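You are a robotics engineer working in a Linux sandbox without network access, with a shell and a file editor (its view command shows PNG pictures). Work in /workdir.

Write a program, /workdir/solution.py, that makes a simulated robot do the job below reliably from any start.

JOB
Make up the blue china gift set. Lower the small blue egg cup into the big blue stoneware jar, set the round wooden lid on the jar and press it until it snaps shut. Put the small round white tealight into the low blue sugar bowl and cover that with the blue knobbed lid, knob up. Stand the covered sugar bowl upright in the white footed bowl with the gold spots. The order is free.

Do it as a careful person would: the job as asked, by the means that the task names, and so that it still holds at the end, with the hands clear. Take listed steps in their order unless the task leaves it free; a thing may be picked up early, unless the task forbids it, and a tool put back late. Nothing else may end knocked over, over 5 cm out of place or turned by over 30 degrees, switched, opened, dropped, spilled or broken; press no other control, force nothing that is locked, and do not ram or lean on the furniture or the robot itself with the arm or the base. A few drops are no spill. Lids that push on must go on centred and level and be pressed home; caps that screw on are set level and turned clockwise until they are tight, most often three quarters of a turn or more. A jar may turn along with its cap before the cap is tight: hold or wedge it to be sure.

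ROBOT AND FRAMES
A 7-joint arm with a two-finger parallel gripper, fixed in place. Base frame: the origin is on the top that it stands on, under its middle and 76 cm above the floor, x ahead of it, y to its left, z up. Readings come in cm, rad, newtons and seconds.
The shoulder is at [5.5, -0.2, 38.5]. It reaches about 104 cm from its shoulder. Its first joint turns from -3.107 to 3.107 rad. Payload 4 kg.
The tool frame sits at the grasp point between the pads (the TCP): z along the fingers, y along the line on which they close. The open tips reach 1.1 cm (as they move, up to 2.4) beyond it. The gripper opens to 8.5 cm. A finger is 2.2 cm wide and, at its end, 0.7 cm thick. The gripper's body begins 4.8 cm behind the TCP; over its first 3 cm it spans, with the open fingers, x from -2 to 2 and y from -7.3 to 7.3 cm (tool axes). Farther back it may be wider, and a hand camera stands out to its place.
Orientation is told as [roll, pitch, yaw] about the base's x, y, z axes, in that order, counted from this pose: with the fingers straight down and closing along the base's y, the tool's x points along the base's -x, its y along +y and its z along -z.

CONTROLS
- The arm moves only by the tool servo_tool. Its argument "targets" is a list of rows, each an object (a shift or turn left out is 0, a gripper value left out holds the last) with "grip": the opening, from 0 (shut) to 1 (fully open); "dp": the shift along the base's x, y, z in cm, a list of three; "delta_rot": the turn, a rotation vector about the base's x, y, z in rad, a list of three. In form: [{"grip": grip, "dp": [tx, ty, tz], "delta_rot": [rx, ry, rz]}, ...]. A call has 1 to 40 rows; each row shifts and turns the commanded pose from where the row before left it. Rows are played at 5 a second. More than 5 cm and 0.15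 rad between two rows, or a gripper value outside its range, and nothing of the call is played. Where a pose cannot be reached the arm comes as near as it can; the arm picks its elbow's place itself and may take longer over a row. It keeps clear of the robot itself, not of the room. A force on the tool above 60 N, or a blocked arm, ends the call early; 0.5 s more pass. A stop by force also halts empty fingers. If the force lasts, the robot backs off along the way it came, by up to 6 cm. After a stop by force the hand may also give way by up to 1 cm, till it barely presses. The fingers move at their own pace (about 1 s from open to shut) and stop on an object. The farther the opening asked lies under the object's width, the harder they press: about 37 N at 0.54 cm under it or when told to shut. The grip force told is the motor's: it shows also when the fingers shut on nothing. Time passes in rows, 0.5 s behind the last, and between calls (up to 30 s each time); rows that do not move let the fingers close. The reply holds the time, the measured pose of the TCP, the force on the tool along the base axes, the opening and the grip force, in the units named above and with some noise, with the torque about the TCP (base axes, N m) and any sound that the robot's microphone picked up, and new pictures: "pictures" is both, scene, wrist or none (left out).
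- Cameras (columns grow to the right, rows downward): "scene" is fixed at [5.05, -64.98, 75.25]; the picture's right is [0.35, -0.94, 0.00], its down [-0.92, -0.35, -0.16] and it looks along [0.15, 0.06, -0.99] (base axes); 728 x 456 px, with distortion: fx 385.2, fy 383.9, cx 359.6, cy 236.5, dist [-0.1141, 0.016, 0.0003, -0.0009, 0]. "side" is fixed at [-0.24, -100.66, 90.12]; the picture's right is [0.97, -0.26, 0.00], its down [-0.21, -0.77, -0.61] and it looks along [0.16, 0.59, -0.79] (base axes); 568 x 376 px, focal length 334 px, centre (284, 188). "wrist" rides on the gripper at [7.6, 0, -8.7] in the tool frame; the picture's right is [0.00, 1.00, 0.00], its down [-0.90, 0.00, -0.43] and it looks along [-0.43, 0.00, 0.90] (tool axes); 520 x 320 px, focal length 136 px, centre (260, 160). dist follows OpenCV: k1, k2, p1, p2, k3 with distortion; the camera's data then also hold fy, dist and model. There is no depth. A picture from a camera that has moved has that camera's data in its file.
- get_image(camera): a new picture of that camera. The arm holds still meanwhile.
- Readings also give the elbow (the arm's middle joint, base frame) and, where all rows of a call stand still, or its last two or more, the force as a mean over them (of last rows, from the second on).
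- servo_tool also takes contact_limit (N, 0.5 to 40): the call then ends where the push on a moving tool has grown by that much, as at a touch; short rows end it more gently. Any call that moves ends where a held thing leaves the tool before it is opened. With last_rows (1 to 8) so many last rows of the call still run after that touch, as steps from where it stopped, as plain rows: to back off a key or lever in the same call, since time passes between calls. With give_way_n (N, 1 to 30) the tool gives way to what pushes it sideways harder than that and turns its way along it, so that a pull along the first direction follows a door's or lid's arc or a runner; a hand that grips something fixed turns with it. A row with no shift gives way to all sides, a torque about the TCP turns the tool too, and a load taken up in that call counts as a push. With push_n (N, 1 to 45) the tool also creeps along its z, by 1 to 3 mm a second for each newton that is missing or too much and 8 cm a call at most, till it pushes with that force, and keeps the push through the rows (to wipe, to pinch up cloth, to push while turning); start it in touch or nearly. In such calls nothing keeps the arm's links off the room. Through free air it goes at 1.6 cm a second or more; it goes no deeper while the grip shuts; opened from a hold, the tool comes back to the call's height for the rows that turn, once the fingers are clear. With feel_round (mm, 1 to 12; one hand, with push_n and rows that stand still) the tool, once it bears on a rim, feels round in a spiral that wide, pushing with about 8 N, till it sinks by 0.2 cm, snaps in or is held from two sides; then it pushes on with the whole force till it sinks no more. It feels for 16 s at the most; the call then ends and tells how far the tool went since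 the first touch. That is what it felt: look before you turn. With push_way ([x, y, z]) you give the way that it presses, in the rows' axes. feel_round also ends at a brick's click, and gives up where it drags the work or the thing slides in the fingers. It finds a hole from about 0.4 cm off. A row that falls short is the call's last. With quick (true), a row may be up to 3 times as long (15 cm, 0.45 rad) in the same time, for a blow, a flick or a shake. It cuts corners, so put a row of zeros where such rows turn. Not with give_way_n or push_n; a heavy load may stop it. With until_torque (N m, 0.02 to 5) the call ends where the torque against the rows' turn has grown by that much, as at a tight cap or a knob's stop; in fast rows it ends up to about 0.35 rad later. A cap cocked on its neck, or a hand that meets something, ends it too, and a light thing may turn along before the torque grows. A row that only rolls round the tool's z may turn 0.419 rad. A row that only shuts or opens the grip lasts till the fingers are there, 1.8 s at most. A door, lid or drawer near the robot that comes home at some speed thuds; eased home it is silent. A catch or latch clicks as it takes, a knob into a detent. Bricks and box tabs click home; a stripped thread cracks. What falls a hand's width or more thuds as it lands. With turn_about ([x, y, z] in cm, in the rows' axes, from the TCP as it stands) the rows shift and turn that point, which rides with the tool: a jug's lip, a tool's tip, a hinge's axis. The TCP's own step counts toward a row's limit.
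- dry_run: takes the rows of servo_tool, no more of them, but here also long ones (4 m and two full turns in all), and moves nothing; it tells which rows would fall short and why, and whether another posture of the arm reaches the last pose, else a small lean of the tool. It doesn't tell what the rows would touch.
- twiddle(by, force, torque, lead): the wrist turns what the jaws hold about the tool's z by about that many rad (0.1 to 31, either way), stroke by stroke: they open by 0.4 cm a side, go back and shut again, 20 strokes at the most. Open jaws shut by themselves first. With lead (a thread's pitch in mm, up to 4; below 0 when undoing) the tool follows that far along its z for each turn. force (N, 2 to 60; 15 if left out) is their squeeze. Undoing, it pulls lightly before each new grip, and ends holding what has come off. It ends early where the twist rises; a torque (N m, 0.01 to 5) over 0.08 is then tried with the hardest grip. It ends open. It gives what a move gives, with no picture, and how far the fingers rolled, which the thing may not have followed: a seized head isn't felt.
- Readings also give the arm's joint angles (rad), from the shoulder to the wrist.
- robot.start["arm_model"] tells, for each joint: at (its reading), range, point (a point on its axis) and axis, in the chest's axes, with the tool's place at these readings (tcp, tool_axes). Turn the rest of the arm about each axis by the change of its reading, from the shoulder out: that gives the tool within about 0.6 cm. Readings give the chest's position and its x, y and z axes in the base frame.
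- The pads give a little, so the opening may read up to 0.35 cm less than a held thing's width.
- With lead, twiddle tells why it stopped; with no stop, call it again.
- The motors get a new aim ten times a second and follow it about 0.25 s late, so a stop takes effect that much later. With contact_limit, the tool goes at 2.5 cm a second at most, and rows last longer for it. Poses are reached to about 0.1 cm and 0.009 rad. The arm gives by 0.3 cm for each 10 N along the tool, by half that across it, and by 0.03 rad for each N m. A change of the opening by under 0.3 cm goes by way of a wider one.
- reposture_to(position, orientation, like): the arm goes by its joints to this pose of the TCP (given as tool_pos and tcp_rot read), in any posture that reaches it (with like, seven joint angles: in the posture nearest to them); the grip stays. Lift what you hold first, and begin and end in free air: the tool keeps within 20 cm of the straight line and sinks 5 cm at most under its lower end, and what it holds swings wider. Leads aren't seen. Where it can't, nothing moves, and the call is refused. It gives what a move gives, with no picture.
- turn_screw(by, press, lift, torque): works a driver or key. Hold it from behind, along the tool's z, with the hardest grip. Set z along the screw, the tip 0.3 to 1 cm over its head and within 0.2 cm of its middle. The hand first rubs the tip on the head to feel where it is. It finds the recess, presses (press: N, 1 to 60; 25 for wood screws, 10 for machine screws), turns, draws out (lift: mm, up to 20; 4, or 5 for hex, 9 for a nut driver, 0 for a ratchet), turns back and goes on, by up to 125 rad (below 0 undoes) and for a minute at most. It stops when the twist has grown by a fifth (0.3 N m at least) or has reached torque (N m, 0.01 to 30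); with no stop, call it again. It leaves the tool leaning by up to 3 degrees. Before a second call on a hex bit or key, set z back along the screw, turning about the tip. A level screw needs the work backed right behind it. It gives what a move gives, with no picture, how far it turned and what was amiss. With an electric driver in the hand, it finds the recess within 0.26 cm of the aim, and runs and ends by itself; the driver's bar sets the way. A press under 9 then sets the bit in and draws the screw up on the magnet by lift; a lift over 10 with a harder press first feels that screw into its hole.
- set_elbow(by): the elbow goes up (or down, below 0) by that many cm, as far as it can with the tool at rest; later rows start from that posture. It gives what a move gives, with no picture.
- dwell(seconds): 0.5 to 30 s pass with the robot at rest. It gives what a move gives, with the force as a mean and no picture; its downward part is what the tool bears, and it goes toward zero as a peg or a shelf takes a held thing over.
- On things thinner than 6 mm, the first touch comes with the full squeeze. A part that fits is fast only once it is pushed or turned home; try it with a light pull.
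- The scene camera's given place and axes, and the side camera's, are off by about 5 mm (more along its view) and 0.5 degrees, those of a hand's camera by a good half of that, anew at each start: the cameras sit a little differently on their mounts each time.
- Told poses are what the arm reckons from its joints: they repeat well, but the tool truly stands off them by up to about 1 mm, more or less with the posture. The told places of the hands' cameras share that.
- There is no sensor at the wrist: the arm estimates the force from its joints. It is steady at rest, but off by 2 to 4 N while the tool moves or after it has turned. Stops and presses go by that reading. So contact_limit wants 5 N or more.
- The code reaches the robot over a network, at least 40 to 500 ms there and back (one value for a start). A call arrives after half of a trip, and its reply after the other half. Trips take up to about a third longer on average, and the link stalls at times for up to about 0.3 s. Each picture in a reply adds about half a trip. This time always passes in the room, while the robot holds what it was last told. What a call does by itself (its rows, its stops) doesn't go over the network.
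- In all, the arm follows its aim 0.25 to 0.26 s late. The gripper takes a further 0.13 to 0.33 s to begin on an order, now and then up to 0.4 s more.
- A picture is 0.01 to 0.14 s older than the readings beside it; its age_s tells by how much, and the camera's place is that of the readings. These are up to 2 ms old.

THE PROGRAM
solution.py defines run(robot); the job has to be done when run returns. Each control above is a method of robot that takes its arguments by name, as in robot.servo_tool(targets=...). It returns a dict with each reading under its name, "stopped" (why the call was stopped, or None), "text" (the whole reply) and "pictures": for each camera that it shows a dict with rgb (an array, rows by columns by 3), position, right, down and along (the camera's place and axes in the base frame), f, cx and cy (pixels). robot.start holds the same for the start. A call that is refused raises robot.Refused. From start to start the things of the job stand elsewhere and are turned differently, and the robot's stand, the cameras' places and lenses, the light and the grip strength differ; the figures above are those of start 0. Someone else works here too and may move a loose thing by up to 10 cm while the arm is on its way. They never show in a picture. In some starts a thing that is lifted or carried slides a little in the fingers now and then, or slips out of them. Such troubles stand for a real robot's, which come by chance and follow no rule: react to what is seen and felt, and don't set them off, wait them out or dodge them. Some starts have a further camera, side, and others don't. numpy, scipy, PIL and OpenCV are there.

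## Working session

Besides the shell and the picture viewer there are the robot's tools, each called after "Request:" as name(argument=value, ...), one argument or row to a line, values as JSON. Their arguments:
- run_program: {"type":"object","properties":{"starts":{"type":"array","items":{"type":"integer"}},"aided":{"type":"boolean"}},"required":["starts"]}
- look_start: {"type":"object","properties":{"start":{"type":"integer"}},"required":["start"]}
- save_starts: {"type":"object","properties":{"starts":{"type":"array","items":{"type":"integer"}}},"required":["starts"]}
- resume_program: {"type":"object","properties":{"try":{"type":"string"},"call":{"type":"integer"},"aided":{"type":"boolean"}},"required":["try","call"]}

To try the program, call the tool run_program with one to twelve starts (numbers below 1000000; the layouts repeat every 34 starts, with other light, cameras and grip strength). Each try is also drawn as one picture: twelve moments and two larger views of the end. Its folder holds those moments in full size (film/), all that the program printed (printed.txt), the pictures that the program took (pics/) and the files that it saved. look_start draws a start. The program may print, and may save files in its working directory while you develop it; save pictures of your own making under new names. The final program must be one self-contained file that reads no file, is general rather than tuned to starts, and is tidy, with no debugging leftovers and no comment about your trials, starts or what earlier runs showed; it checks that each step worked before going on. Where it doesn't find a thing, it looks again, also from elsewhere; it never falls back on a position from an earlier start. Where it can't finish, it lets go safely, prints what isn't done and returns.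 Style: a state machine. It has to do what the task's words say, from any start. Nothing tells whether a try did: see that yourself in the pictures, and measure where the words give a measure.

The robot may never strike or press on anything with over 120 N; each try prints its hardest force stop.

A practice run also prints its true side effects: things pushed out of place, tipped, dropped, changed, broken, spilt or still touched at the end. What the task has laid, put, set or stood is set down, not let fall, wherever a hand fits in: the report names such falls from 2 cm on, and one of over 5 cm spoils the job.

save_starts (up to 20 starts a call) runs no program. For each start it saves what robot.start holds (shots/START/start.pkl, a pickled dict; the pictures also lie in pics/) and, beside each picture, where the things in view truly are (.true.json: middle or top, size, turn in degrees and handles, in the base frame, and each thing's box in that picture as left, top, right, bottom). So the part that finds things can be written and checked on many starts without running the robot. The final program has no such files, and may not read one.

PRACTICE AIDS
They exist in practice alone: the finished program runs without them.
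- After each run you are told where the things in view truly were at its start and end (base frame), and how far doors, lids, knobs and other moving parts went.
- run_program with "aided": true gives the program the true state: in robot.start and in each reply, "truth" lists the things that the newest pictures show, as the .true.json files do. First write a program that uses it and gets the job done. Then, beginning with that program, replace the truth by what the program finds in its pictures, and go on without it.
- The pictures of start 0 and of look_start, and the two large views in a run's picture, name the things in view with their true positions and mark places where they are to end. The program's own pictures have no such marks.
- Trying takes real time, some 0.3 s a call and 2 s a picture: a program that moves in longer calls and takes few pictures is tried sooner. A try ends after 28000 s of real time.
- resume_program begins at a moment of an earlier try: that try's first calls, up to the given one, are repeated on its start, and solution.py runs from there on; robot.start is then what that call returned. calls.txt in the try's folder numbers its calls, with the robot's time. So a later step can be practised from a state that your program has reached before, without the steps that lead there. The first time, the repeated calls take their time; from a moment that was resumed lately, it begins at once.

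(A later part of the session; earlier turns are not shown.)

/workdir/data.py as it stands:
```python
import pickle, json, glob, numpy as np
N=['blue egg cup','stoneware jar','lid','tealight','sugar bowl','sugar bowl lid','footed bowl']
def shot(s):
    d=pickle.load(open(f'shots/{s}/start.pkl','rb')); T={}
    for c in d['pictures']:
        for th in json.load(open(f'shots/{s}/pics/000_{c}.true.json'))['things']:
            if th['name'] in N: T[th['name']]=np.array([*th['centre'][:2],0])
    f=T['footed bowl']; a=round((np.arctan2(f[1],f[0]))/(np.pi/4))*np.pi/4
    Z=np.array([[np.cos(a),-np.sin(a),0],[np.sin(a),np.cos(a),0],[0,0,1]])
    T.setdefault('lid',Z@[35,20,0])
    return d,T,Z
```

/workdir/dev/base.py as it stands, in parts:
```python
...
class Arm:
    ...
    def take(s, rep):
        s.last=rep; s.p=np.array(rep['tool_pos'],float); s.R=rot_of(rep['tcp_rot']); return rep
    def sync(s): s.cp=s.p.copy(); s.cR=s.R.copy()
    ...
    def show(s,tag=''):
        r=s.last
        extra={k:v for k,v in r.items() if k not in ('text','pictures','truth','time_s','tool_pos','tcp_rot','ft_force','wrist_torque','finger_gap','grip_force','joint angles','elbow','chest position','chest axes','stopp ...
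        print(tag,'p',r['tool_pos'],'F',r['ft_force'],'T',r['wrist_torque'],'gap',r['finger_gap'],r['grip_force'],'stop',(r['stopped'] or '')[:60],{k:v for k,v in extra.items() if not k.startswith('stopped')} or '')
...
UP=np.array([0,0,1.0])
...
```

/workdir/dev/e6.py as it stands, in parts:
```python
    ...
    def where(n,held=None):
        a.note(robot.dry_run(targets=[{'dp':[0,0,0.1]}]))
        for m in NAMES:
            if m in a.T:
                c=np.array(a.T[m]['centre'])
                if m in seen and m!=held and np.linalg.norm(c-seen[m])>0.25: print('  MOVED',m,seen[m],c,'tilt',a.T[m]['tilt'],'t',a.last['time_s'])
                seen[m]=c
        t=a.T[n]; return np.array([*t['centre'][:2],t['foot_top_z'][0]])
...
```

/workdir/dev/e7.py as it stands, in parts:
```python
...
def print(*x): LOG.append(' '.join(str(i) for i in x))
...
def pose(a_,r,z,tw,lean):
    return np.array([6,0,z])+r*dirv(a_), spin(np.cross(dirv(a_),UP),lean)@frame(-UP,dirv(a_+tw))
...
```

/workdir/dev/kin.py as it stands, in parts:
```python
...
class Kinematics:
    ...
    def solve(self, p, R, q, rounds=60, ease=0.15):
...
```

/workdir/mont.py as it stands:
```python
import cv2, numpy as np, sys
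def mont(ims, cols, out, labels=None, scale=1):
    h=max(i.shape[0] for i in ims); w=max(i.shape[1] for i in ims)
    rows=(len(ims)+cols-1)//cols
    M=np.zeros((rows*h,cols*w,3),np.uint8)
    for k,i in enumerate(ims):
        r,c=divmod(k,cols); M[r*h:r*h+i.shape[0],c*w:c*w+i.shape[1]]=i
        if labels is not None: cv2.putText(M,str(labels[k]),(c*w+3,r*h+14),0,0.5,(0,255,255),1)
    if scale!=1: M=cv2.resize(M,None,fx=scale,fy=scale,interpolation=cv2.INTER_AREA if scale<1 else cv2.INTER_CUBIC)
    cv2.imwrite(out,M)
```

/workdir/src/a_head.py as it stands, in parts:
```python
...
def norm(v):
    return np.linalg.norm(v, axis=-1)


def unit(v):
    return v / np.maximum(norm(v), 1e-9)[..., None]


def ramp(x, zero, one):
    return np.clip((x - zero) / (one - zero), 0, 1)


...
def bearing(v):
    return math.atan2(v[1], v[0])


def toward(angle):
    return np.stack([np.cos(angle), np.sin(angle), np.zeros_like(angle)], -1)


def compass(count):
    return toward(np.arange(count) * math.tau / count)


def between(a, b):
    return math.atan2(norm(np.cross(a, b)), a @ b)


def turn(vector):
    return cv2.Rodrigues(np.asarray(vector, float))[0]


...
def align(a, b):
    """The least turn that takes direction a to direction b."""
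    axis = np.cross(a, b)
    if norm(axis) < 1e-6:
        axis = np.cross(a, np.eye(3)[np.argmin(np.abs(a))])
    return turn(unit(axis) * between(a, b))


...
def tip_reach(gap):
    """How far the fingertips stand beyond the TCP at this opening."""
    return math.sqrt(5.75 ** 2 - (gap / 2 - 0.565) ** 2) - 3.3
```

View /workdir/v/a.png

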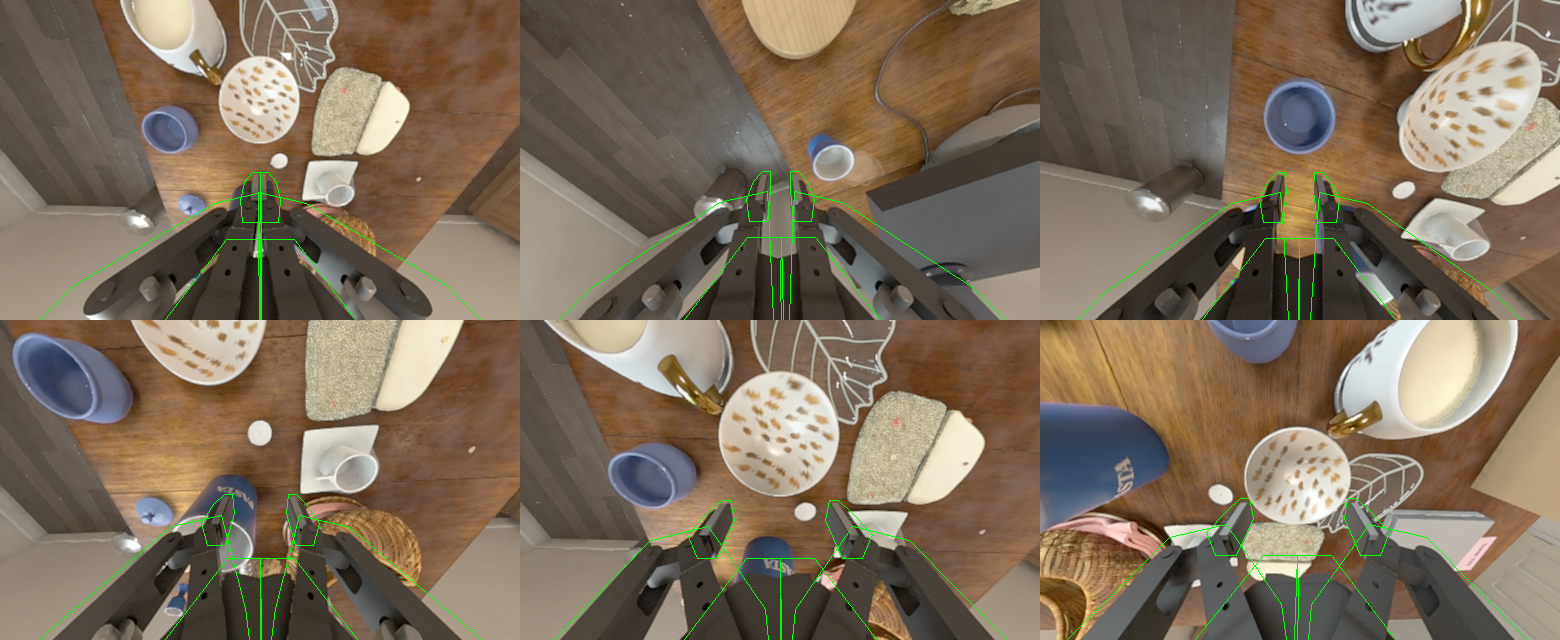

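```bash
cd /workdir && cat > src/b_shapes.py <<'E'

# ---------------------------------------------------------------- the things

class Shape:
    """A round thing, given by its section: (radius, height) from the foot round to the top."""

    GRAIN = 0.04

    def __init__(self, name, outside, inside, section):
        self.name, self.outside, self.inside = name, outside, inside
        self.section = np.array(section, float)
        self.radius, self.height = self.section.max(0)
        self.mouth = self.section[self.section[:, 1] > self.height - 0.3, 0].min()
        self.bound = norm(self.section - [0, self.height / 2]).max()
        way = unit(np.diff(self.section, axis=0))
        self.normals = way[:, ::-1] * [1, -1]
        self.convex = (self.normals[:-1] * way[1:]).sum(1) < 0
        cells = np.rint(self.section / self.GRAIN).astype(np.int32)
        self.solid = cv2.fillPoly(np.zeros(cells.max(0)[::-1] + 2, np.uint8), [cells], 1)

    def middle(self, pose):
        return pose.at + pose.axis * self.height / 2

    def top(self, pose):
        return pose.at + pose.axis * self.height

    def surface(self, pose):
        spokes = compass(24) @ align(UP, pose.axis).T
        return np.vstack([pose.at + r * spokes + z * pose.axis for r, z in self.section])

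    def hides(self, pose, eye, points):
        """Which of the points the thing hides from the eye."""
        rays = unit(eye - points)
        nearest = ((self.middle(pose) - points) * rays).sum(1)
        steps = np.maximum(nearest[:, None] + np.arange(-self.bound, self.bound, 0.2), 0.2)
        probes = (points - pose.at)[:, None] + steps[..., None] * rays[:, None]
        z = probes @ pose.axis
        r = norm(probes - z[..., None] * pose.axis)
        return ndimage.map_coordinates(self.solid, np.array([z, r]) / self.GRAIN, order=0).any(1)

    def outline(self, pose, eye):
        """Points on the contours that the eye sees, and their outward normals."""
        R = align(UP, pose.axis)
        e = (eye - pose.at) @ R
        spokes = compass(48)
        nr, nz = self.normals.T
        lean = nz * (e[2] - self.section[:-1, 1]) - nr * self.section[:-1, 0]
        facing = np.outer(spokes @ e, nr) + lean > 0
        i, j = np.nonzero((facing[:, 1:] != facing[:, :-1]) & self.convex)
        points = spokes[i] * self.section[j + 1, :1] + UP * self.section[j + 1, 1:]
        normals = unit(np.cross(np.cross(UP, spokes[i]), e - points))
        normals[facing[i, j]] *= -1
        for k in np.flatnonzero(np.abs(lean) < np.abs(nr) * norm(e[:2])):
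            a, b = self.section[k:k + 2]
            along = np.linspace(a, b, int(norm(b - a) / 0.6) + 3)[1:-1]
            for side in (-1, 1):
                spoke = toward(bearing(e) + side * math.acos(-lean[k] / nr[k] / norm(e[:2])))
                points = np.vstack([points, along @ [spoke, UP]])
                normals = np.vstack([normals] + [nr[k] * spoke + nz[k] * UP] * len(along))
        points, normals = pose.at + points @ R.T, normals @ R.T
        seen = ~self.hides(pose, eye, points + 0.1 * normals)
        return points[seen], normals[seen]


EGG_CUP = Shape("egg cup", "blue", "grey", [
    (0, 0), (2.1, 0), (2.1, 0.3), (1.0, 1.2), (1.0, 2.0), (1.9, 2.9), (2.35, 4.2), (2.5, 6.1),
    (2.4, 6.2), (2.2, 6.2), (2.15, 6.1), (2.0, 4.2), (1.4, 3.2), (0, 2.8)])
JAR = Shape("jar", "blue", "grey", [
    (0, 0), (5.2, 0), (5.55, 0.4), (5.55, 12.0), (5.4, 12.2), (5.1, 12.2), (4.95, 12.0),
    (4.95, 0.4), (0, 0.4)])
WOODEN_LID = Shape("wooden lid", "wood", "wood", [
    (0, 0), (4.8, 0), (4.8, 0.85), (5.75, 0.85), (5.75, 2.55), (5.6, 2.7), (0, 2.7)])
TEALIGHT = Shape("tealight", "white", "white", [(0, 0), (1.9, 0), (1.9, 1.5), (0, 1.5)])
SUGAR_BOWL = Shape("sugar bowl", "blue", "blue", [
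    (0, 0), (2.5, 0), (3.6, 1.2), (4.25, 2.5), (4.45, 3.6), (4.3, 4.8), (3.9, 6.0), (3.9, 6.35),
    (3.75, 6.5), (3.5, 6.5), (3.39, 6.3), (3.9, 4.8), (4.0, 3.6), (3.4, 1.6), (2.3, 0.75),
    (0, 0.75)])
KNOB_LID = Shape("knobbed lid", "blue", "blue", [
    (0, 0), (3.2, 0), (3.2, 0.65), (3.8, 0.65), (3.9, 0.85), (3.8, 1.05), (2.2, 1.7), (0.6, 2.0),
    (0.6, 2.3), (0.98, 2.85), (0.9, 3.3), (0.5, 3.55), (0, 3.6)])
FOOTED_BOWL = Shape("footed bowl", "white", "spotted", [
    (0, 0), (2.7, 0), (2.0, 1.8), (3.8, 2.9), (5.5, 4.7), (6.6, 6.75), (6.5, 6.9), (6.3, 6.85),
    (5.1, 4.8), (3.5, 3.4), (0, 2.5)])
THINGS = (JAR, FOOTED_BOWL, SUGAR_BOWL, WOODEN_LID, KNOB_LID, EGG_CUP, TEALIGHT)

E
cat > src/c_view.py <<'E'

# ---------------------------------------------------------------- pictures

def hand_hulls(gap):
    """Convex parts, in tool axes, that cover the gripper as its own camera sees it."""
    t, g = tip_reach(gap), gap / 2
    finger = [(1.1, g, t), (1.1, g + 0.75, t), (0.8, g + 1.4, t - 1.2), (1.1, g, t - 3.8),
              (1.1, g + 1.4, t - 3.8)]
    links = [(1.9, g, t - 3.9), (1.4, g + 3, t - 4.4), (1.4, 6.9, t - 8.6 - 0.15 * g),
             (1.4, 6.9, t - 11), (1.9, 0, -6.5), (1.9, 0, -10)]
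    palm = [(2, 0, -4.8), (2, 1.5, -4.8), (3.8, 0, -9), (3, 3, -9)]
    return [np.vstack([np.multiply(part, [front, side, 1]) for front in (-1, 1)])
            for part in (finger, links, palm) for side in (-1, 1)]


def colour_classes(rgb):
    """How well each pixel fits each of the colours that matter, from 0 to 255."""
    red, green, blue = cv2.split(cv2.GaussianBlur(rgb.astype(np.float32), (0, 0), 0.6) + 8)
    warmth, redness = np.log(red / blue), np.log(red / green)
    neutral = ramp(warmth, 0.55, 0.38) * ramp(warmth, -0.3, -0.15)
    white = neutral * ramp(green, 120, 170)
    classes = {
        "blue": ramp(warmth, -0.1, -0.25),
        "grey": neutral * ramp(green, 30, 110),
        "white": white,
        "spotted": ramp(green, 70, 120) * ramp(warmth, -0.3, -0.15),
        "wood": ramp(redness, 0.36, 0.26) * ramp(warmth, 0.12, 0.25) * ramp(green, 80, 125),
        "table": ramp(redness, 0.2, 0.28) * ramp(warmth, 0.45, 0.65),
    }
    return {name: np.uint8(255 * share) for name, share in classes.items()}


class View:
    """One picture with its camera. A wrist picture also has the pose of the tool."""

    def __init__(self, picture, tool=None):
        self.picture, self.tool = picture, tool
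        self.rgb = np.ascontiguousarray(picture["rgb"])
        self.classes = colour_classes(self.rgb)
        self.clear = np.pad(np.ones(np.subtract(self.rgb.shape[:2], 4), np.uint8), 2)
        self.mount(np.zeros(6))

    def mount(self, error):
        """Corrects the told place of the camera by a shift and a turn in tool axes."""
        R = np.eye(3) if self.tool is None else self.tool[1]
        told = np.column_stack([self.picture[k] for k in ("right", "down", "along")])
        self.eye = self.picture["position"] + R @ error[:3]
        self.axes = turn(R @ error[3:]) @ told

    def project(self, points):
        x, y, z = np.moveaxis((points - self.eye) @ self.axes, -1, 0)
        x, y = x / np.maximum(z, 0.01), y / np.maximum(z, 0.01)
        lens = self.picture
        if lens.get("dist") is not None:
            k1, k2, p1, p2, k3 = lens["dist"]
            rr = np.minimum(x * x + y * y, 2.5)
            gain = 1 + k1 * rr + k2 * rr ** 2 + k3 * rr ** 3 + np.clip(2 * (p1 * y + p2 * x), -0.1, 0.1)
            x, y = x * gain + p2 * rr, y * gain + p1 * rr
        u, v = lens["cx"] + lens["f"] * x, lens["cy"] + lens.get("fy", lens["f"]) * y
        return np.clip(np.stack([u, v], -1) - 0.5, -9999, 9999).astype(np.float32)

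    def read(self, image, pixels):
        return cv2.remap(image, pixels, None, cv2.INTER_LINEAR)

    def share(self, colour, pixels):
        return self.read(self.classes[colour], pixels) / 255

    def cover(self, points, margin=3):
        """Marks what lies behind a convex body as not seen."""
        hull = cv2.convexHull(np.rint(self.project(points)).astype(np.int32))
        cv2.fillConvexPoly(self.clear, hull, 0)
        cv2.polylines(self.clear, [hull], True, 0, 2 * margin)

    def match(self, shape, at, axis, slack):
        """For many places of a thing: how like it the picture is there, and how much is in view."""
        middle = at + axis * shape.height / 2
        distance = norm(middle - self.eye)[:, None, None]
        ray = unit(middle - self.eye)
        across = unit(np.cross(ray, [0.6, 0.8, 0.01]))
        spokes = compass(16)[:, :2] @ np.stack([across, np.cross(ray, across)], 1)
        outward = unit(spokes - ray[:, None] * shape.radius / distance)
        upward = outward @ axis
        sideways = outward - upward[..., None] * axis
        extent = np.stack([norm(sideways), upward], -1) @ shape.section.T
        r, z = np.moveaxis(shape.section[extent.argmax(-1)], -1, 0)[..., None]
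        edge = at[:, None] + r * unit(sideways) + z * axis
        step = outward * np.maximum(slack, 1.5 * distance / self.picture["f"])
        mouth = (at + axis * shape.height)[:, None]
        mouth = mouth + compass(16) @ align(UP, axis).T * max(0.7 * shape.mouth, 0.3)
        rings = [self.project(ring) for ring in
                 (edge - step, edge + step, (edge + middle[:, None]) / 2, mouth)]
        seen = [self.read(self.clear, ring) + 1e-6 for ring in rings]
        own = [self.share(shape.outside, ring) for ring in rings]
        lining = [self.share(shape.inside, ring) for ring in rings]
        inner, _, body, _ = np.maximum(own, lining)
        tints = [np.log(self.read(self.rgb, ring) + 12.0) @ TINT for ring in rings[:2]]
        contrast = ramp(norm(tints[0] - tints[1]), 0.08, 0.35)
        both = seen[0] * seen[1]
        likeness = (np.average(inner * contrast * (1 - 0.8 * own[1]), 1, both)
                    * np.average(body, 1, seen[2]))
        open_to_eye = ramp(-ray @ axis, 0.2, 0.5)
        likeness *= 1 - 0.8 * open_to_eye * (1 - np.average(lining[3], 1, seen[3]))
        wall = (z[..., 0] < 0.8 * shape.height) * seen[0]
        likeness *= ramp(((own[0] * wall).sum(1) + 0.5) / (wall.sum(1) + 0.5), -0.2, 0.6)
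        return likeness, both.mean(1)


TINT = np.array([[1, 0, -1], [1, -1, 0], [0, 0.5, 0]]).T

E
cat > lib.py <<'E'
import glob,pickle,time
for f in sorted(glob.glob('/workdir/src/[a-e]_*.py')): exec(compile(open(f).read(),f,'exec'))
from mont import mont
TN={'blue egg cup':EGG_CUP,'stoneware jar':JAR,'lid':WOODEN_LID,'tealight':TEALIGHT,'sugar bowl':SUGAR_BOWL,'sugar bowl lid':KNOB_LID,'footed bowl':FOOTED_BOWL}
def rot_of(rpy): return Rotation.from_euler('xyz', rpy).as_matrix() @ TOOL_DOWN
def mkview(cam,pic,p,R,gap):
    v=View(pic,(p,R) if cam=='wrist' else None)
    if cam=='wrist':
        for h in hand_hulls(gap): v.cover(p+h@R.T)
    return v
def load(d):
    out=[];T={}
    for tag,cam,pic,p,R,tr,gap in pickle.load(open(d+'/log.pkl','rb')):
        T=dict(T)
        for t in tr or []:
            if t['name'] in TN: T[TN[t['name']]]=Pose(np.array([*t['centre'][:2],t['foot_top_z'][0]]),UP)
        v=mkview(cam,pic,p,R,gap); v.tag,v.T,v.cam=tag,T,cam; out.append(v)
    return out
E
cat > t1.py <<'E'
from lib import *
import data,sys
def search(sh,views,step=1.0,slack=0.8):
    g=np.arange(-100,100,step); X,Y=np.meshgrid(g+6,g); at=np.stack([X,Y,0*X],-1)
    hit=sum(np.maximum(v.share(sh.outside,px),v.share(sh.inside,px))*v.read(v.clear,px) for v in views for px in [v.project(at+UP*sh.height*.6)])
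    at=at[(hit>0.5)&(norm(at-[6,0,0])<100)]
    S=W=0
    for v in views:
        r=[v.match(sh,a,UP,slack) for a in np.array_split(at,len(at)//4000+1)]
        s,w=np.hstack(r); w=ramp(w,0.3,0.9); S=S+s*w; W=W+w
    return at,S/(W+0.3)
def rep(tag,views,T):
    o=[]
    for sh in THINGS:
        at,s=search(sh,views); d=norm(at-T[sh]); n=d<4
        a=s[n].max() if n.any() else 0; b=s[d>sh.radius+2].max()
        o.append('%.2f/%.2f%s %.1f'%(a,b,'!' if b>a else ' ',d[n][s[n].argmax()] if n.any() else 9))
    print(tag,' | '.join(o))
print([s.name for s in THINGS])
t=time.time()
if sys.argv[1]=='a':
  for s in range(0,40,3):
    d,T,Z=data.shot(s); p,R=np.array(d['tool_pos']),rot_of(d['tcp_rot'])
    rep('%2d'%s,[mkview(c,d['pictures'][c],p,R,8.5) for c in ('scene','wrist')],{TN[k]:v for k,v in T.items()})
else:
  for d in sorted(glob.glob('runs/012*')):
    V=[v for v in load(d) if v.tag=='survey']; _,T,_=data.shot(int(d.split('start')[1]))
    rep(d[-2:],V,{TN[k]:v for k,v in T.items()})
print(time.time()-t)
E
python t1.py a & python t1.py b > v/b.txt; wait; cat v/b.txt
```

```text
['jar', 'footed bowl', 'sugar bowl', 'wooden lid', 'knobbed lid', 'egg cup', 'tealight']
 0 0.37/0.17  0.2 | 0.80/0.54  0.4 | 0.78/0.21  0.7 | 0.69/0.40  0.0 | 0.70/0.55  0.7 | 0.72/0.23  0.5 | 0.60/0.63! 0.9
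 3 0.74/0.17  0.8 | 0.66/0.49  1.0 | 0.58/0.36  0.8 | 0.71/0.44  1.0 | 0.71/0.39  0.4 | 0.72/0.39  0.3 | 0.45/0.56! 0.4
 6 0.62/0.21  0.2 | 0.68/0.44  0.4 | 0.76/0.28  0.6 | 0.66/0.33  0.0 | 0.78/0.55  0.5 | 0.43/0.25  1.2 | 0.52/0.58! 0.4
 9 0.82/0.34  1.5 | 0.63/0.49  1.8 | 0.71/0.39  1.2 | 0.84/0.31  1.0 | 0.73/0.53  1.2 | 0.77/0.36  0.9 | 0.54/0.60! 1.9
12 0.72/0.30  0.7 | 0.73/0.46  2.2 | 0.68/0.24  0.9 | 0.44/0.26  0.0 | 0.53/0.44  0.5 | 0.59/0.28  1.3 | 0.70/0.63  0.8
15 0.86/0.21  0.5 | 0.63/0.59  0.8 | 0.79/0.32  1.0 | 0.83/0.33  0.0 | 0.85/0.50  0.8 | 0.76/0.25  0.3 | 0.80/0.52  1.0
18 0.66/0.35  0.7 | 0.65/0.55  1.9 | 0.79/0.53  0.9 | 0.79/0.34  1.0 | 0.70/0.51  0.9 | 0.62/0.24  1.4 | 0.45/0.47! 1.1
21 0.75/0.19  0.4 | 0.74/0.43  0.6 | 0.77/0.29  0.2 | 0.78/0.42  0.6 | 0.81/0.42  0.5 | 0.65/0.26  0.7 | 0.54/0.48  0.7
24 0.75/0.17  0.9 | 0.66/0.48  0.9 | 0.80/0.27  0.6 | 0.85/0.44  1.0 | 0.73/0.50  0.1 | 0.77/0.31  1.4 | 0.87/0.65  0.4
27 0.75/0.14  0.5 | 0.77/0.50  0.4 | 0.87/0.22  0.3 | 0.87/0.37  0.0 | 0.82/0.53  0.6 | 0.79/0.32  0.2 | 0.75/0.66  0.6
30 0.71/0.27  1.2 | 0.76/0.33  1.5 | 0.82/0.31  1.6 | 0.77/0.15  1.1 | 0.87/0.55  0.9 | 0.78/0.26  1.3 | 0.67/0.37  1.5
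33 0.54/0.17  0.4 | 0.74/0.49  0.9 | 0.76/0.32  0.9 | 0.61/0.43  0.4 | 0.77/0.52  1.1 | 0.55/0.28  0.8 | 0.79/0.45  0.8
36 0.73/0.17  0.5 | 0.75/0.46  0.6 | 0.81/0.22  0.8 | 0.22/0.40! 1.3 | 0.73/0.55  1.0 | 0.55/0.27  0.3 | 0.87/0.57  0.8
39 0.65/0.23  0.3 | 0.66/0.47  0.4 | 0.77/0.36  0.3 | 0.49/0.32  1.0 | 0.73/0.52  1.4 | 0.84/0.25  0.9 | 0.47/0.48! 1.2
7.550285339355469
['jar', 'footed bowl', 'sugar bowl', 'wooden lid', 'knobbed lid', 'egg cup', 'tealight']
14 0.76/0.12  0.5 | 0.77/0.43  0.6 | 0.88/0.22  0.1 | 0.64/0.36  0.6 | 0.88/0.53  0.6 | 0.78/0.23  0.4 | 0.90/0.50  0.4
22 0.59/0.17  0.2 | 0.84/0.48  0.4 | 0.91/0.32  0.4 | 0.70/0.38  0.0 | 0.76/0.61  0.6 | 0.36/0.23  1.4 | 0.56/0.46  0.4
27 0.58/0.14  0.7 | 0.85/0.44  0.4 | 0.91/0.24  0.3 | 0.73/0.40  0.0 | 0.87/0.57  0.6 | 0.77/0.20  0.2 | 0.78/0.48  0.9
t3 0.70/0.27  0.5 | 0.77/0.51  0.4 | 0.77/0.36  0.7 | 0.60/0.46  0.0 | 0.81/0.42  0.4 | 0.80/0.40  0.3 | 0.59/0.54  0.4
30 0.57/0.22  0.4 | 0.81/0.39  0.6 | 0.78/0.27  0.7 | 0.65/0.29  0.6 | 0.71/0.52  0.3 | 0.81/0.23  0.3 | 0.82/0.59  0.9
t5 0.50/0.17  0.7 | 0.78/0.46  0.4 | 0.89/0.38  0.3 | 0.77/0.38  0.0 | 0.91/0.48  0.2 | 0.70/0.33  0.5 | 0.48/0.50! 0.6
25.803781270980835
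```

```bash
cd /workdir && python - <<'E'
s=open('src/c_view.py').read()
s=s.replace('''

TINT = np.array([[1, 0, -1], [1, -1, 0], [0, 0.5, 0]]).T
''','''
    def edges(self, shape, pose, width, others):
        """Seeks the thing's contours within width of where the pose has them.

        Gives contour points, their normals scaled to pixels per cm, and how
        many pixels outside of them the edge was found."""
        points, normals = shape.outline(pose, self.eye)
        seen = self.read(self.clear, self.project(points[None]))[0] > 0
        for other, place in others.items():
            if other is not shape:
                seen &= ~other.hides(place, self.eye, points + 0.2 * normals)
        if not seen.any():
            return points[seen], normals[seen], np.zeros(0)
        points, normals = points[seen], normals[seen]
        pixels = self.project(points)
        along = unit(self.project(points + 0.1 * np.cross(normals, unit(points - self.eye))) - pixels)
        across = along[:, ::-1] * [1, -1]
        scale = ((self.project(points + 0.1 * normals) - pixels) * across).sum(1, keepdims=True) * 10
        across, scale = across * np.sign(scale), np.abs(scale)
        span = np.clip(width * scale, 1.5, 20)
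        offsets = np.arange(-int(4 * span.max()) - 6, int(4 * span.max()) + 7) / 3
        probes = pixels[:, None] + offsets[:, None] * across[:, None]
        colours = np.mean([self.read(self.rgb, np.float32(probes + shift * along[:, None]))
                           for shift in (-1, 0, 1)], 0)
        slope = norm(ndimage.gaussian_filter1d(colours @ TINT, 2.0, axis=1, order=1))
        before, here, after = slope[:, :-2], slope[:, 1:-1], slope[:, 2:]
        merit = here * (here > before) * (here >= after) * np.exp(-(offsets[1:-1] / span) ** 4)
        best = np.arange(len(points)), merit.argmax(1)
        bend = np.maximum(2 * here - before - after, 1e-6)
        found = (offsets[1:-1] + (after - before) / bend / 6)[best]
        sharp = merit[best] > 0.6
        return points[sharp], (normals * scale)[sharp], found[sharp]
''').replace('''def hand_hulls''','''TINT = np.array([[1, 0, -1], [1, -1, 0], [0, 0.7, 0]]).T  # RGB to two hues and a brightness


def hand_hulls''')
open('src/c_view.py','w').write(s)
E
cat > src/d_fit.py <<'E'

def robust_step(J, miss, moved, spread):
    """Least squares that disregards outliers; each unknown is held to 0 within its spread."""
    step = np.zeros(J.shape[1])
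    for tolerance in (4, 2, 1, 0.7, 0.5, 0.5):
        weight = 1 / (1 + ((miss - J @ step) / tolerance) ** 2 / 2) ** 2
        step = np.linalg.solve(J.T * weight @ J + np.diag(spread ** -2.0),
                               J.T * weight @ miss - moved / spread ** 2)
    return step


STANDING = np.array([3, 3, 1e-3, 1e-4, 1e-4, 1e-4])  # leeway of a fit: shifts and turns
LOOSE = np.array([1, 1, 0.4, 0.15, 0.15, 0.15])


def fit(shape, pose, views, others, leeway=STANDING, width=1.0):
    """Draws a pose onto the edges in the views."""
    moved = np.zeros(6)
    for shrink in (1, 0.7, 0.5, 0.3, 0.2):
        found = [view.edges(shape, pose, width * shrink, others) for view in views]
        points, normals, miss = map(np.concatenate, zip(*found))
        middle = shape.middle(pose)
        step = robust_step(np.hstack([normals, np.cross(points - middle, normals)]),
                           miss, moved, leeway)
        moved += step
        axis = turn(step[3:]) @ pose.axis
        pose = Pose(middle + step[:3] - axis * shape.height / 2, axis)
    return pose


def calibrate(views, poses):
    """The mounting error of the wrist camera that makes its views of the things agree."""
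    spread = np.array([0.4] * 3 + [0.007] * 3 + [3] * 2 * len(poses))
    moved = np.zeros(len(spread))
    for width in (1.0, 0.7, 0.5, 0.3, 0.3):
        now = {shape: Pose(pose.at + [*shift, 0], pose.axis)
               for (shape, pose), shift in zip(poses.items(), moved[6:].reshape(-1, 2))}
        blocks, misses = [], []
        for view in views:
            view.mount(moved[:6])
            for k, (shape, pose) in enumerate(now.items()):
                points, normals, miss = view.edges(shape, pose, width, now)
                J = np.zeros((len(miss), len(spread)))
                J[:, :3] = -normals @ view.tool[1]
                J[:, 3:6] = -np.cross(points - view.eye, normals) @ view.tool[1]
                J[:, 6 + 2 * k:8 + 2 * k] = normals[:, :2]
                blocks.append(J)
                misses.append(miss)
        moved += robust_step(np.vstack(blocks), np.concatenate(misses), moved, spread)
    return moved[:6]

E
cat > t2.py <<'E'
from lib import *
import sys
np.set_printoptions(precision=2,suppress=True,linewidth=200)
C={}
for d in sorted(glob.glob('runs/012*')):
    A=[v for v in load(d) if v.cam=='wrist']; V=[v for v in A if v.tag=='survey']; t=time.time()
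    T=V[-1].T
    e=calibrate(V,T); C[d]=e; print(d,e[:3],np.degrees(e[3:]),round(time.time()-t,1))
    for v in A: v.mount(e)
    print('  survey',*[(fit(sh,T[sh],V,T).at-T[sh].at)[:2] for sh in THINGS if sh in T])
    for k in (0,1):
      o=[]
      for n,sh in sorted(TN.items(),key=lambda x:THINGS.index(x[1])):
        vv=[v for v in A if v.tag=='near '+n]
        if vv: v=vv[k]; o.append((fit(sh,v.T[sh],[v],v.T).at-v.T[sh].at)[:2])
      print('  near',k,*o)
pickle.dump(C,open('v/cal.pkl','wb'))
E
python t2.py
```

```text
runs/012_start14 [-0.16  0.42  0.2 ] [ 0.02 -0.07 -0.12] 0.9
  survey [ 0.08 -0.03] [0.04 0.14] [-0.03  0.04] [ 0.03 -0.06] [-0.02 -0.03] [-0.06 -0.02] [ 0.08 -0.04]
  near 0 [0.1  0.05] [-0.01 -0.1 ] [-0.09  0.06] [ 0.   -0.03] [-0.02 -0.08] [ 0.09 -0.22] [ 0.04 -0.06]
  near 1 [ 0.12 -0.01] [ 0.09 -0.01] [0.04 0.05] [ 0.05 -0.06] [ 0.06 -0.  ] [-0.06 -0.09] [ 0.1  -0.08]
runs/012_start22 [-0.15 -0.03 -0.4 ] [-0.25  0.22 -0.19] 0.8
  survey [-0.06  0.08] [-0.24  0.06] [-0.05  0.1 ] [-0.08  0.13] [-0.03  0.1 ] [-0.26  0.21] [-0.03 -0.01]
  near 0 [-0.13  0.14] [-0.16  0.05] [-0.11  0.1 ] [-0.1  0.1] [-0.06  0.08] [0.08 0.06] [-0.08  0.06]
  near 1 [-0.1   0.07] [-0.15  0.06] [-0.13  0.15] [-0.03  0.04] [-0.04  0.11] [-0.16  0.12] [-0.05 -0.  ]
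runs/012_start27 [-0.19  0.09  0.4 ] [ 0.01  0.11 -0.02] 0.9
  survey [-0.09  0.07] [0.02 0.19] [-0.1   0.19] [-0.07  0.03] [-0.11  0.05] [-0.06  0.08] [-0.1   0.06]
  near 0 [-0.01  0.11] [-0.16  0.09] [-0.   -0.02] [-0.08  0.15] [-0.09  0.06] [-0.12  0.07] [-0.08  0.05]
  near 1 [-0.09  0.1 ] [-0.07  0.1 ] [0.02 0.05] [-0.13  0.05] [-0.05  0.09] [-0.04  0.04] [-0.13  0.06]
runs/012_start3 [-0.03 -0.04 -0.04] [0.01 0.18 0.22] 0.9
  survey [0.04 0.12] [-0.1   0.07] [0.09 0.13] [0.09 0.15] [0.07 0.12] [-0.04  0.2 ] [0.09 0.03]
  near 0 [-0.01  0.15] [-0.02  0.05] [-0.03  0.12] [0.04 0.15] [0.08 0.14] [0.02 0.18] [0.06 0.07]
  near 1 [0.05 0.08] [-0.02  0.11] [-0.02  0.19] [0.08 0.07] [-0.03  0.13] [-0.03  0.19] [0.09 0.07]
runs/012_start30 [-0.35 -0.03 -0.26] [-0.    0.02 -0.46] 0.9
  survey [-0.19 -0.02] [-0.23  0.02] [-0.22 -0.05] [-0.14 -0.05] [-0.25 -0.15] [-0.14 -0.  ] [-0.25 -0.21]
  near 0 [-0.21  0.07] [-0.24 -0.13] [-0.26 -0.02] [-0.17 -0.08] [-0.19 -0.2 ] [-0.15 -0.04] [-0.23 -0.19]
  near 1 [-0.22  0.03] [-0.12 -0.03] [ 0.86 -0.23] [-0.08 -0.12] [-0.16 -0.06] [-0.05 -0.06] [-0.24 -0.14]
runs/012_start5 [0.04 0.1  0.03] [ 0.11  0.33 -0.  ] 0.9
  survey [0.06 0.03] [-0.13  0.05] [0.06 0.03] [0.06 0.06] [0.05 0.07] [-0.02  0.07] [0.09 0.02]
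  near 0 [0.   0.13] [-0.03 -0.01] [-0.02  0.07] [0.05 0.06] [0.11 0.04] [-0.01 -0.01] [0.1  0.04]
  near 1 [0.05 0.05] [0.01 0.02] [-0.04  0.1 ] [ 0.08 -0.  ] [0.05 0.08] [0.02 0.08] [ 0.09 -0.04]
```

```bash
cd /workdir && cat >> lib.py <<'E'
def zoom(v,sh,pose,n=300,others={},found=True):
    c=sh.middle(pose); a=unit(c-v.eye); D=norm(c-v.eye); half=sh.bound*1.12
    r=unit(np.cross(a,UP+1e-3)); d=np.cross(a,r); s=(np.arange(n)+.5-n/2)*2*half/n
    im=cv2.remap(np.ascontiguousarray(v.rgb[:,:,::-1]),v.project(c+s[None,:,None]*r+s[:,None,None]*d),None,cv2.INTER_CUBIC)
    def dot(P,col):
        q=P-v.eye; uv=np.stack([q@r,q@d],-1)/(q@a)[:,None]*D*n/2/half+n/2-.5
        for x,y in np.rint(uv).astype(int):
            if 0<=x<n-1 and 0<=y<n-1: im[y:y+2,x:x+2]=col
    if found:
        P,N,m=v.edges(sh,pose,0.3,others); dot(P+N*(m/(N*N).sum(1))[:,None],(0,0,255))
    dot(sh.outline(pose,v.eye)[0],(0,255,0))
    return im
E
cat > t3.py <<'E'
from lib import *
import sys
C=pickle.load(open('v/cal.pkl','rb'))
rows={}
for d in ('runs/012_start5','runs/012_start27'):
    A=[v for v in load(d) if v.cam=='wrist']
    for v in A: v.mount(C[d])
    for sh in (EGG_CUP,SUGAR_BOWL,KNOB_LID,FOOTED_BOWL):
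        T=A[-1].T; pose=fit(sh,T[sh],A,T)
        for v in A:
            s,w=v.match(sh,pose.at[None],UP,0.4); ray=sh.middle(pose)-v.eye
            if w[0]>0.8 and s[0]>0.3: rows.setdefault(sh,[]).append((np.degrees(between(-ray,UP)),norm(ray)*(unit(ray)@v.axes[:,2]),v,pose))
ims=[]
for sh,L in rows.items():
    for a in (8,30,45,58,70):
        _,_,v,pose=min(L,key=lambda x:abs(x[0]-a)*1.5+x[1]); ims.append(zoom(v,sh,pose,found=False))
mont(ims,5,'v/a.png')
E
python t3.py
```

```text
(no output)
```

View /workdir/v/a.png

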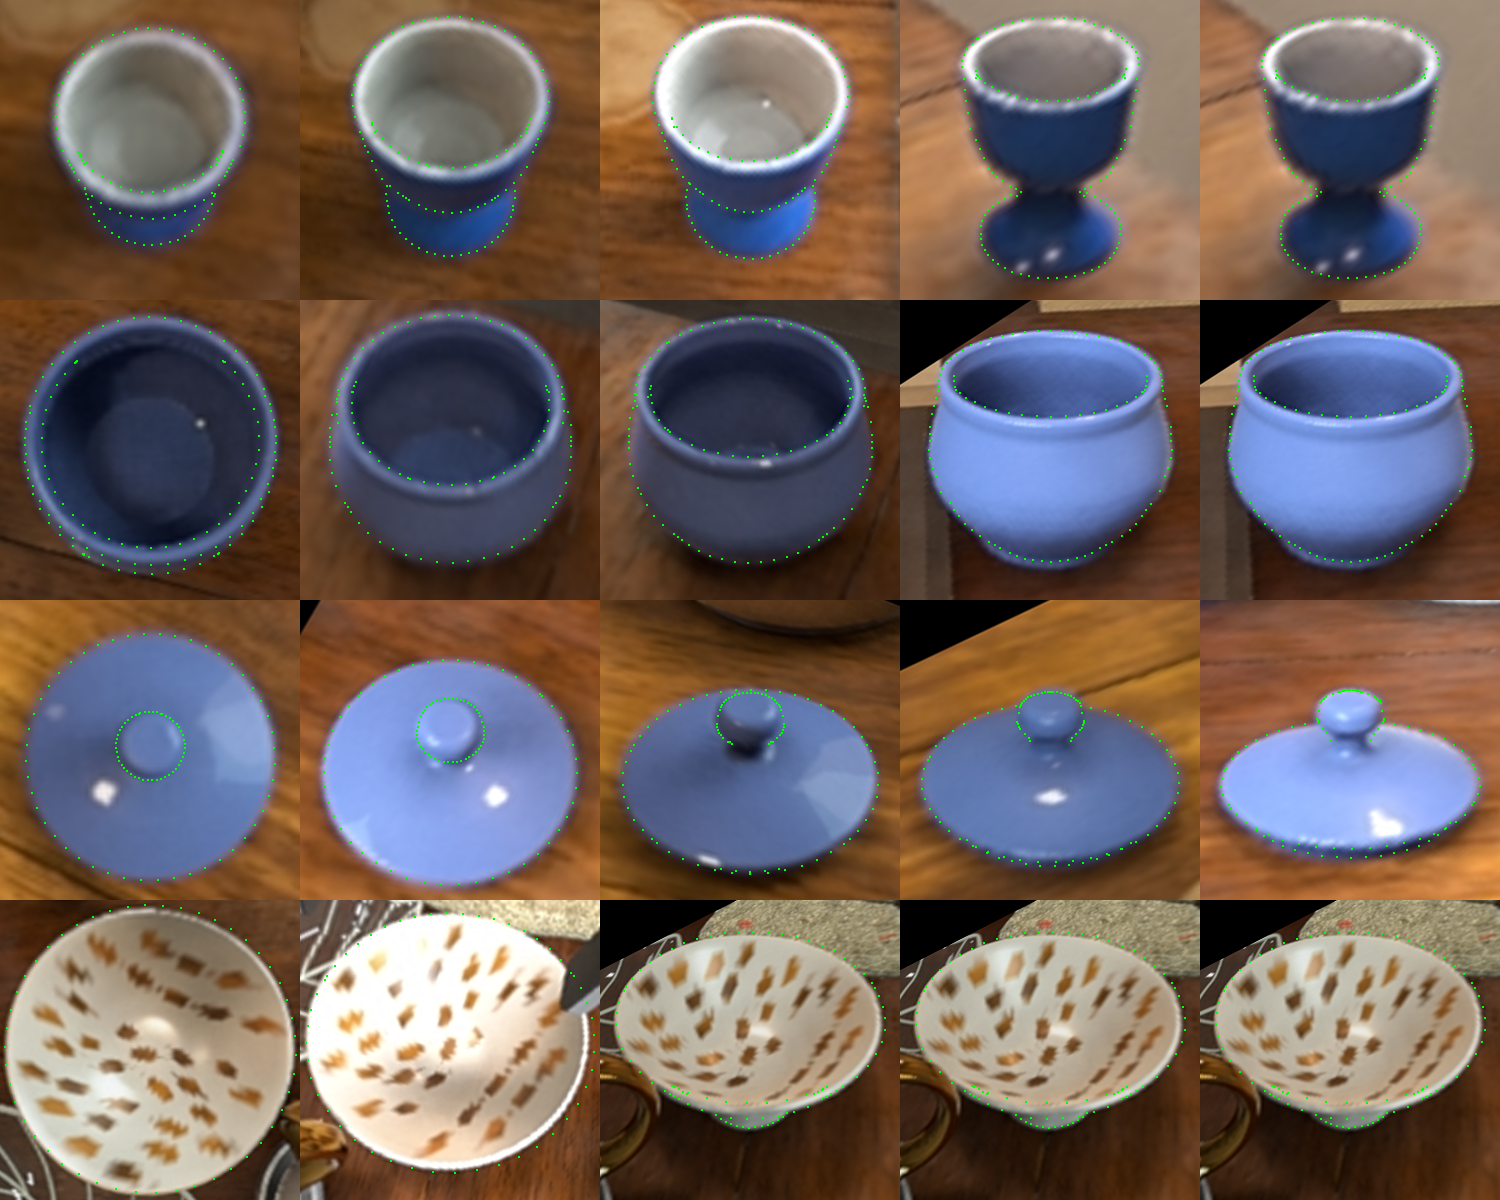

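```bash
cd /workdir && sed -i 's/(0, 0), (2.5, 0), (3.6, 1.2), (4.25, 2.5)/(0, 0), (2.7, 0), (2.8, 0.6), (3.6, 1.3), (4.25, 2.5)/; s/(6.6, 6.75), (6.5, 6.9), (6.3, 6.85)/(6.5, 6.6), (6.4, 6.8), (6.2, 6.75)/' src/b_shapes.py && cat > t4.py <<'E'
from lib import *
np.set_printoptions(precision=2,suppress=True,linewidth=200)
D={d:[v for v in load(d) if v.cam=='wrist' and v.tag!='start'] for d in sorted(glob.glob('runs/012*'))}
S0={sh:sh.section.copy() for sh in THINGS}; C={}
for it in range(3):
    acc={sh:([],[]) for sh in THINGS}
    for d,A in D.items():
        T=A[6].T; A=[v for v in A if all(norm(v.T[s].at-T[s].at)<.2 for s in T if s in v.T)]
        C[d]=e=calibrate(A,T)
        if it==2: e2=calibrate(A[:7],T); print(d,e[:3],np.degrees(e[3:]),(e2-e)[:3],np.degrees(e2-e)[3:])
        for v in A: v.mount(e)
        sw=[]
        for sh in T:
            pose=fit(sh,T[sh],A,T,width=.5); mm=[]
            for v in A:
                P,N,m=v.edges(sh,pose,0.3,T)
                if not len(m): continue
                q=P-pose.at; rz=np.stack([norm(q[:,:2]),q[:,2]],-1)
                a,b=sh.section[:-1],sh.section[1:]
                t=np.clip(((rz[:,None]-a)*(b-a)).sum(-1)/((b-a)**2).sum(-1),0,1)
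                k=norm(a+t[...,None]*(b-a)-rz[:,None]).argmin(1); t=t[np.arange(len(k)),k]
                n2=np.stack([(N*unit(q*FLAT)).sum(1),N[:,2]],-1)
                J=np.zeros((len(m),len(sh.section),2)); i=np.arange(len(m))
                J[i,k]=n2*(1-t)[:,None]; J[i,k+1]+=n2*t[:,None]
                acc[sh][0].append(J.reshape(len(m),-1)); acc[sh][1].append(m); mm.append(m)
            sw.append((sh.name[:5],round(float(np.median(np.concatenate(mm))),2)))
        if it==2: print('   swell',sorted(sw))
    for sh in THINGS:
        J,m=np.vstack(acc[sh][0]),np.concatenate(acc[sh][1])
        sp=np.where(S0[sh]==0,1e-5,0.02).ravel()
        st=robust_step(J,m,(sh.section-S0[sh]).ravel(),sp)
        sh.__init__(sh.name,sh.outside,sh.inside,(sh.section+st.reshape(-1,2)).round(2))
        if it==2: print(sh.name,'mad',np.median(abs(m)).round(2),[tuple(map(float,x)) for x in sh.section])
pickle.dump(C,open('v/cal.pkl','wb'))
E
python t4.py
```

```text
runs/012_start14 [-0.17  0.37  0.17] [-0.06 -0.05 -0.04] [-0.01  0.05  0.01] [ 0.09  0.02 -0.07]
   swell [('egg c', -0.08), ('foote', 0.06), ('jar', 0.02), ('knobb', -0.07), ('sugar', -0.06), ('teali', -0.07), ('woode', -0.06)]
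runs/012_start22 [-0.06 -0.03 -0.35] [-0.24  0.04 -0.21] [ 0.   -0.02  0.02] [-0.03  0.    0.  ]
   swell [('egg c', -0.16), ('foote', 0.13), ('jar', -0.03), ('knobb', -0.02), ('sugar', -0.0), ('teali', -0.05), ('woode', -0.06)]
runs/012_start27 [-0.16  0.13  0.37] [0.04 0.09 0.01] [-0.01 -0.02  0.02] [-0.02  0.01 -0.03]
   swell [('egg c', -0.05), ('foote', 0.14), ('jar', 0.0), ('knobb', 0.04), ('sugar', 0.27), ('teali', -0.01), ('woode', -0.08)]
runs/012_start3 [-0.02  0.   -0.04] [0.08 0.19 0.19] [ 0.05 -0.04  0.04] [-0.07 -0.11  0.04]
   swell [('egg c', -0.03), ('foote', 0.22), ('jar', -0.04), ('knobb', 0.03), ('sugar', 0.06), ('teali', -0.01), ('woode', -0.06)]
runs/012_start30 [-0.36 -0.01 -0.3 ] [ 0.02  0.05 -0.38] [ 0.05 -0.    0.05] [-0.01 -0.1  -0.05]
   swell [('egg c', 0.02), ('foote', 0.29), ('jar', 0.06), ('knobb', 0.22), ('sugar', 0.27), ('teali', 0.18), ('woode', 0.14)]
runs/012_start5 [0.09 0.1  0.02] [0.06 0.24 0.05] [-0.02  0.    0.02] [ 0.05  0.05 -0.05]
   swell [('egg c', 0.05), ('foote', 0.13), ('jar', -0.0), ('knobb', -0.03), ('sugar', 0.1), ('teali', 0.01), ('woode', 0.0)]
jar mad 0.29 [(0.0, -0.0), (5.25, -0.0), (5.54, 0.33), (5.54, 12.03), (5.42, 12.26), (5.14, 12.17), (4.99, 11.98), (4.95, 0.4), (0.0, 0.4)]
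footed bowl mad 0.38 [(0.0, -0.0), (2.8, -0.0), (2.0, 1.8), (3.79, 2.91), (5.49, 4.71), (6.62, 6.58), (6.43, 6.8), (6.22, 6.73), (5.1, 4.8), (3.5, 3.4), (0.0, 2.5)]
sugar bowl mad 0.31 [(0.0, -0.0), (2.79, -0.0), (2.8, 0.6), (3.63, 1.28), (4.3, 2.49), (4.46, 3.59), (4.26, 4.79), (3.9, 6.0), (3.94, 6.4), (3.81, 6.56), (3.54, 6.5), (3.49, 6.31), (3.91, 4.8), (4.0, 3.6), (3.4, 1.6), (2.3, 0.75), (0.0, 0.75)]
wooden lid mad 0.17 [(0.0, -0.0), (4.8, 0.0), (4.8, 0.85), (5.7, 0.9), (5.72, 2.53), (5.59, 2.68), (0.0, 2.7)]
knobbed lid mad 0.25 [(0.0, -0.0), (3.22, -0.0), (3.2, 0.65), (3.81, 0.64), (3.93, 0.87), (3.8, 1.04), (2.2, 1.7), (0.6, 2.0), (0.6, 2.3), (0.93, 2.84), (0.85, 3.32), (0.54, 3.61), (0.0, 3.6)]
egg cup mad 0.3 [(-0.0, 0.0), (2.08, 0.0), (2.07, 0.28), (1.0, 1.2), (1.0, 2.0), (1.9, 2.91), (2.35, 4.19), (2.51, 6.1), (2.4, 6.2), (2.22, 6.17), (2.14, 6.1), (1.99, 4.2), (1.4, 3.2), (0.0, 2.8)]
tealight mad 0.19 [(-0.0, -0.0), (1.84, -0.0), (1.92, 1.52), (0.0, 1.5)]
```

```bash
cd /workdir && python - <<'E'
s=open('src/b_shapes.py').read()
i=s.index('EGG_CUP = Shape')
s=s[:i]+'''EGG_CUP = Shape("egg cup", "blue", "grey", [
    (0, 0), (2.08, 0), (2.07, 0.28), (1.0, 1.2), (1.0, 2.0), (1.9, 2.9), (2.35, 4.2), (2.51, 6.1),
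    (2.4, 6.2), (2.22, 6.17), (2.14, 6.1), (2.0, 4.2), (1.4, 3.2), (0, 2.8)])
JAR = Shape("jar", "blue", "grey", [
    (0, 0), (5.25, 0), (5.54, 0.33), (5.54, 12.03), (5.42, 12.24), (5.14, 12.17), (4.98, 11.98),
    (4.95, 0.4), (0, 0.4)])
WOODEN_LID = Shape("wooden lid", "wood", "wood", [
    (0, 0), (4.8, 0), (4.8, 0.85), (5.7, 0.9), (5.72, 2.53), (5.59, 2.68), (0, 2.7)])
TEALIGHT = Shape("tealight", "white", "white", [(0, 0), (1.86, 0), (1.91, 1.5), (0, 1.5)])
SUGAR_BOWL = Shape("sugar bowl", "blue", "blue", [
    (0, 0), (2.79, 0), (2.8, 0.6), (3.63, 1.28), (4.3, 2.5), (4.46, 3.6), (4.26, 4.8), (3.9, 6.0),
    (3.94, 6.38), (3.81, 6.53), (3.56, 6.5), (3.48, 6.3), (3.9, 4.8), (4.0, 3.6), (3.4, 1.6),
    (2.3, 0.75), (0, 0.75)])
KNOB_LID = Shape("knobbed lid", "blue", "blue", [
    (0, 0), (3.22, 0), (3.2, 0.65), (3.81, 0.64), (3.92, 0.87), (3.8, 1.04), (2.2, 1.7), (0.6, 2.0),
    (0.6, 2.3), (0.93, 2.84), (0.85, 3.32), (0.54, 3.58), (0, 3.6)])
FOOTED_BOWL = Shape("footed bowl", "white", "spotted", [
    (0, 0), (2.8, 0), (2.0, 1.8), (3.8, 2.9), (5.5, 4.7), (6.6, 6.58), (6.43, 6.8), (6.22, 6.73),
    (5.1, 4.8), (3.5, 3.4), (0, 2.5)])
THINGS = (JAR, FOOTED_BOWL, SUGAR_BOWL, WOODEN_LID, KNOB_LID, EGG_CUP, TEALIGHT)

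'''
open('src/b_shapes.py','w').write(s)
E
cat > t5.py <<'E'
from lib import *
import data
def bare(v):
    g=np.log(cv2.GaussianBlur(v.rgb[...,1].astype(np.float32),(0,0),0.7)+25)
    k=np.ones((3,3),np.uint8)
    rough=cv2.blur(cv2.morphologyEx(g,cv2.MORPH_GRADIENT,k),(3,3))
    m=((v.classes['table']>128)&(rough<0.27)).astype(np.uint8)
    return cv2.morphologyEx(m,cv2.MORPH_OPEN,np.ones((5,5),np.uint8))*v.clear
ims=[];im2=[]
for d in sorted(glob.glob('runs/012*')):
    V=[v for v in load(d) if v.tag=='survey']; _,T,Z=data.shot(int(d.split('start')[1]))
    X,Y=np.meshgrid(np.arange(-10,120),np.arange(40,-40,-1)); P=np.stack([X,Y,0*X],-1)@Z.T
    B=[bare(v) for v in V]; zs=np.arange(0,19)
    votes=np.array([sum(v.read(b,v.project(P+UP*z)) for v,b in zip(V,B)) for z in zs])
    H=((votes<2)*(zs[:,None,None]+1)).max(0)
    ims.append(cv2.resize(cv2.applyColorMap(np.uint8(H*13),cv2.COLORMAP_JET),None,fx=4,fy=4,interpolation=0))
    v=V[2]; i=v.rgb[:,:,::-1].copy(); i[B[2]>0,1]+=70; im2.append(i)
mont(ims+im2,3,'v/a.png')
E
python t5.py
```

```text
(no output)
```

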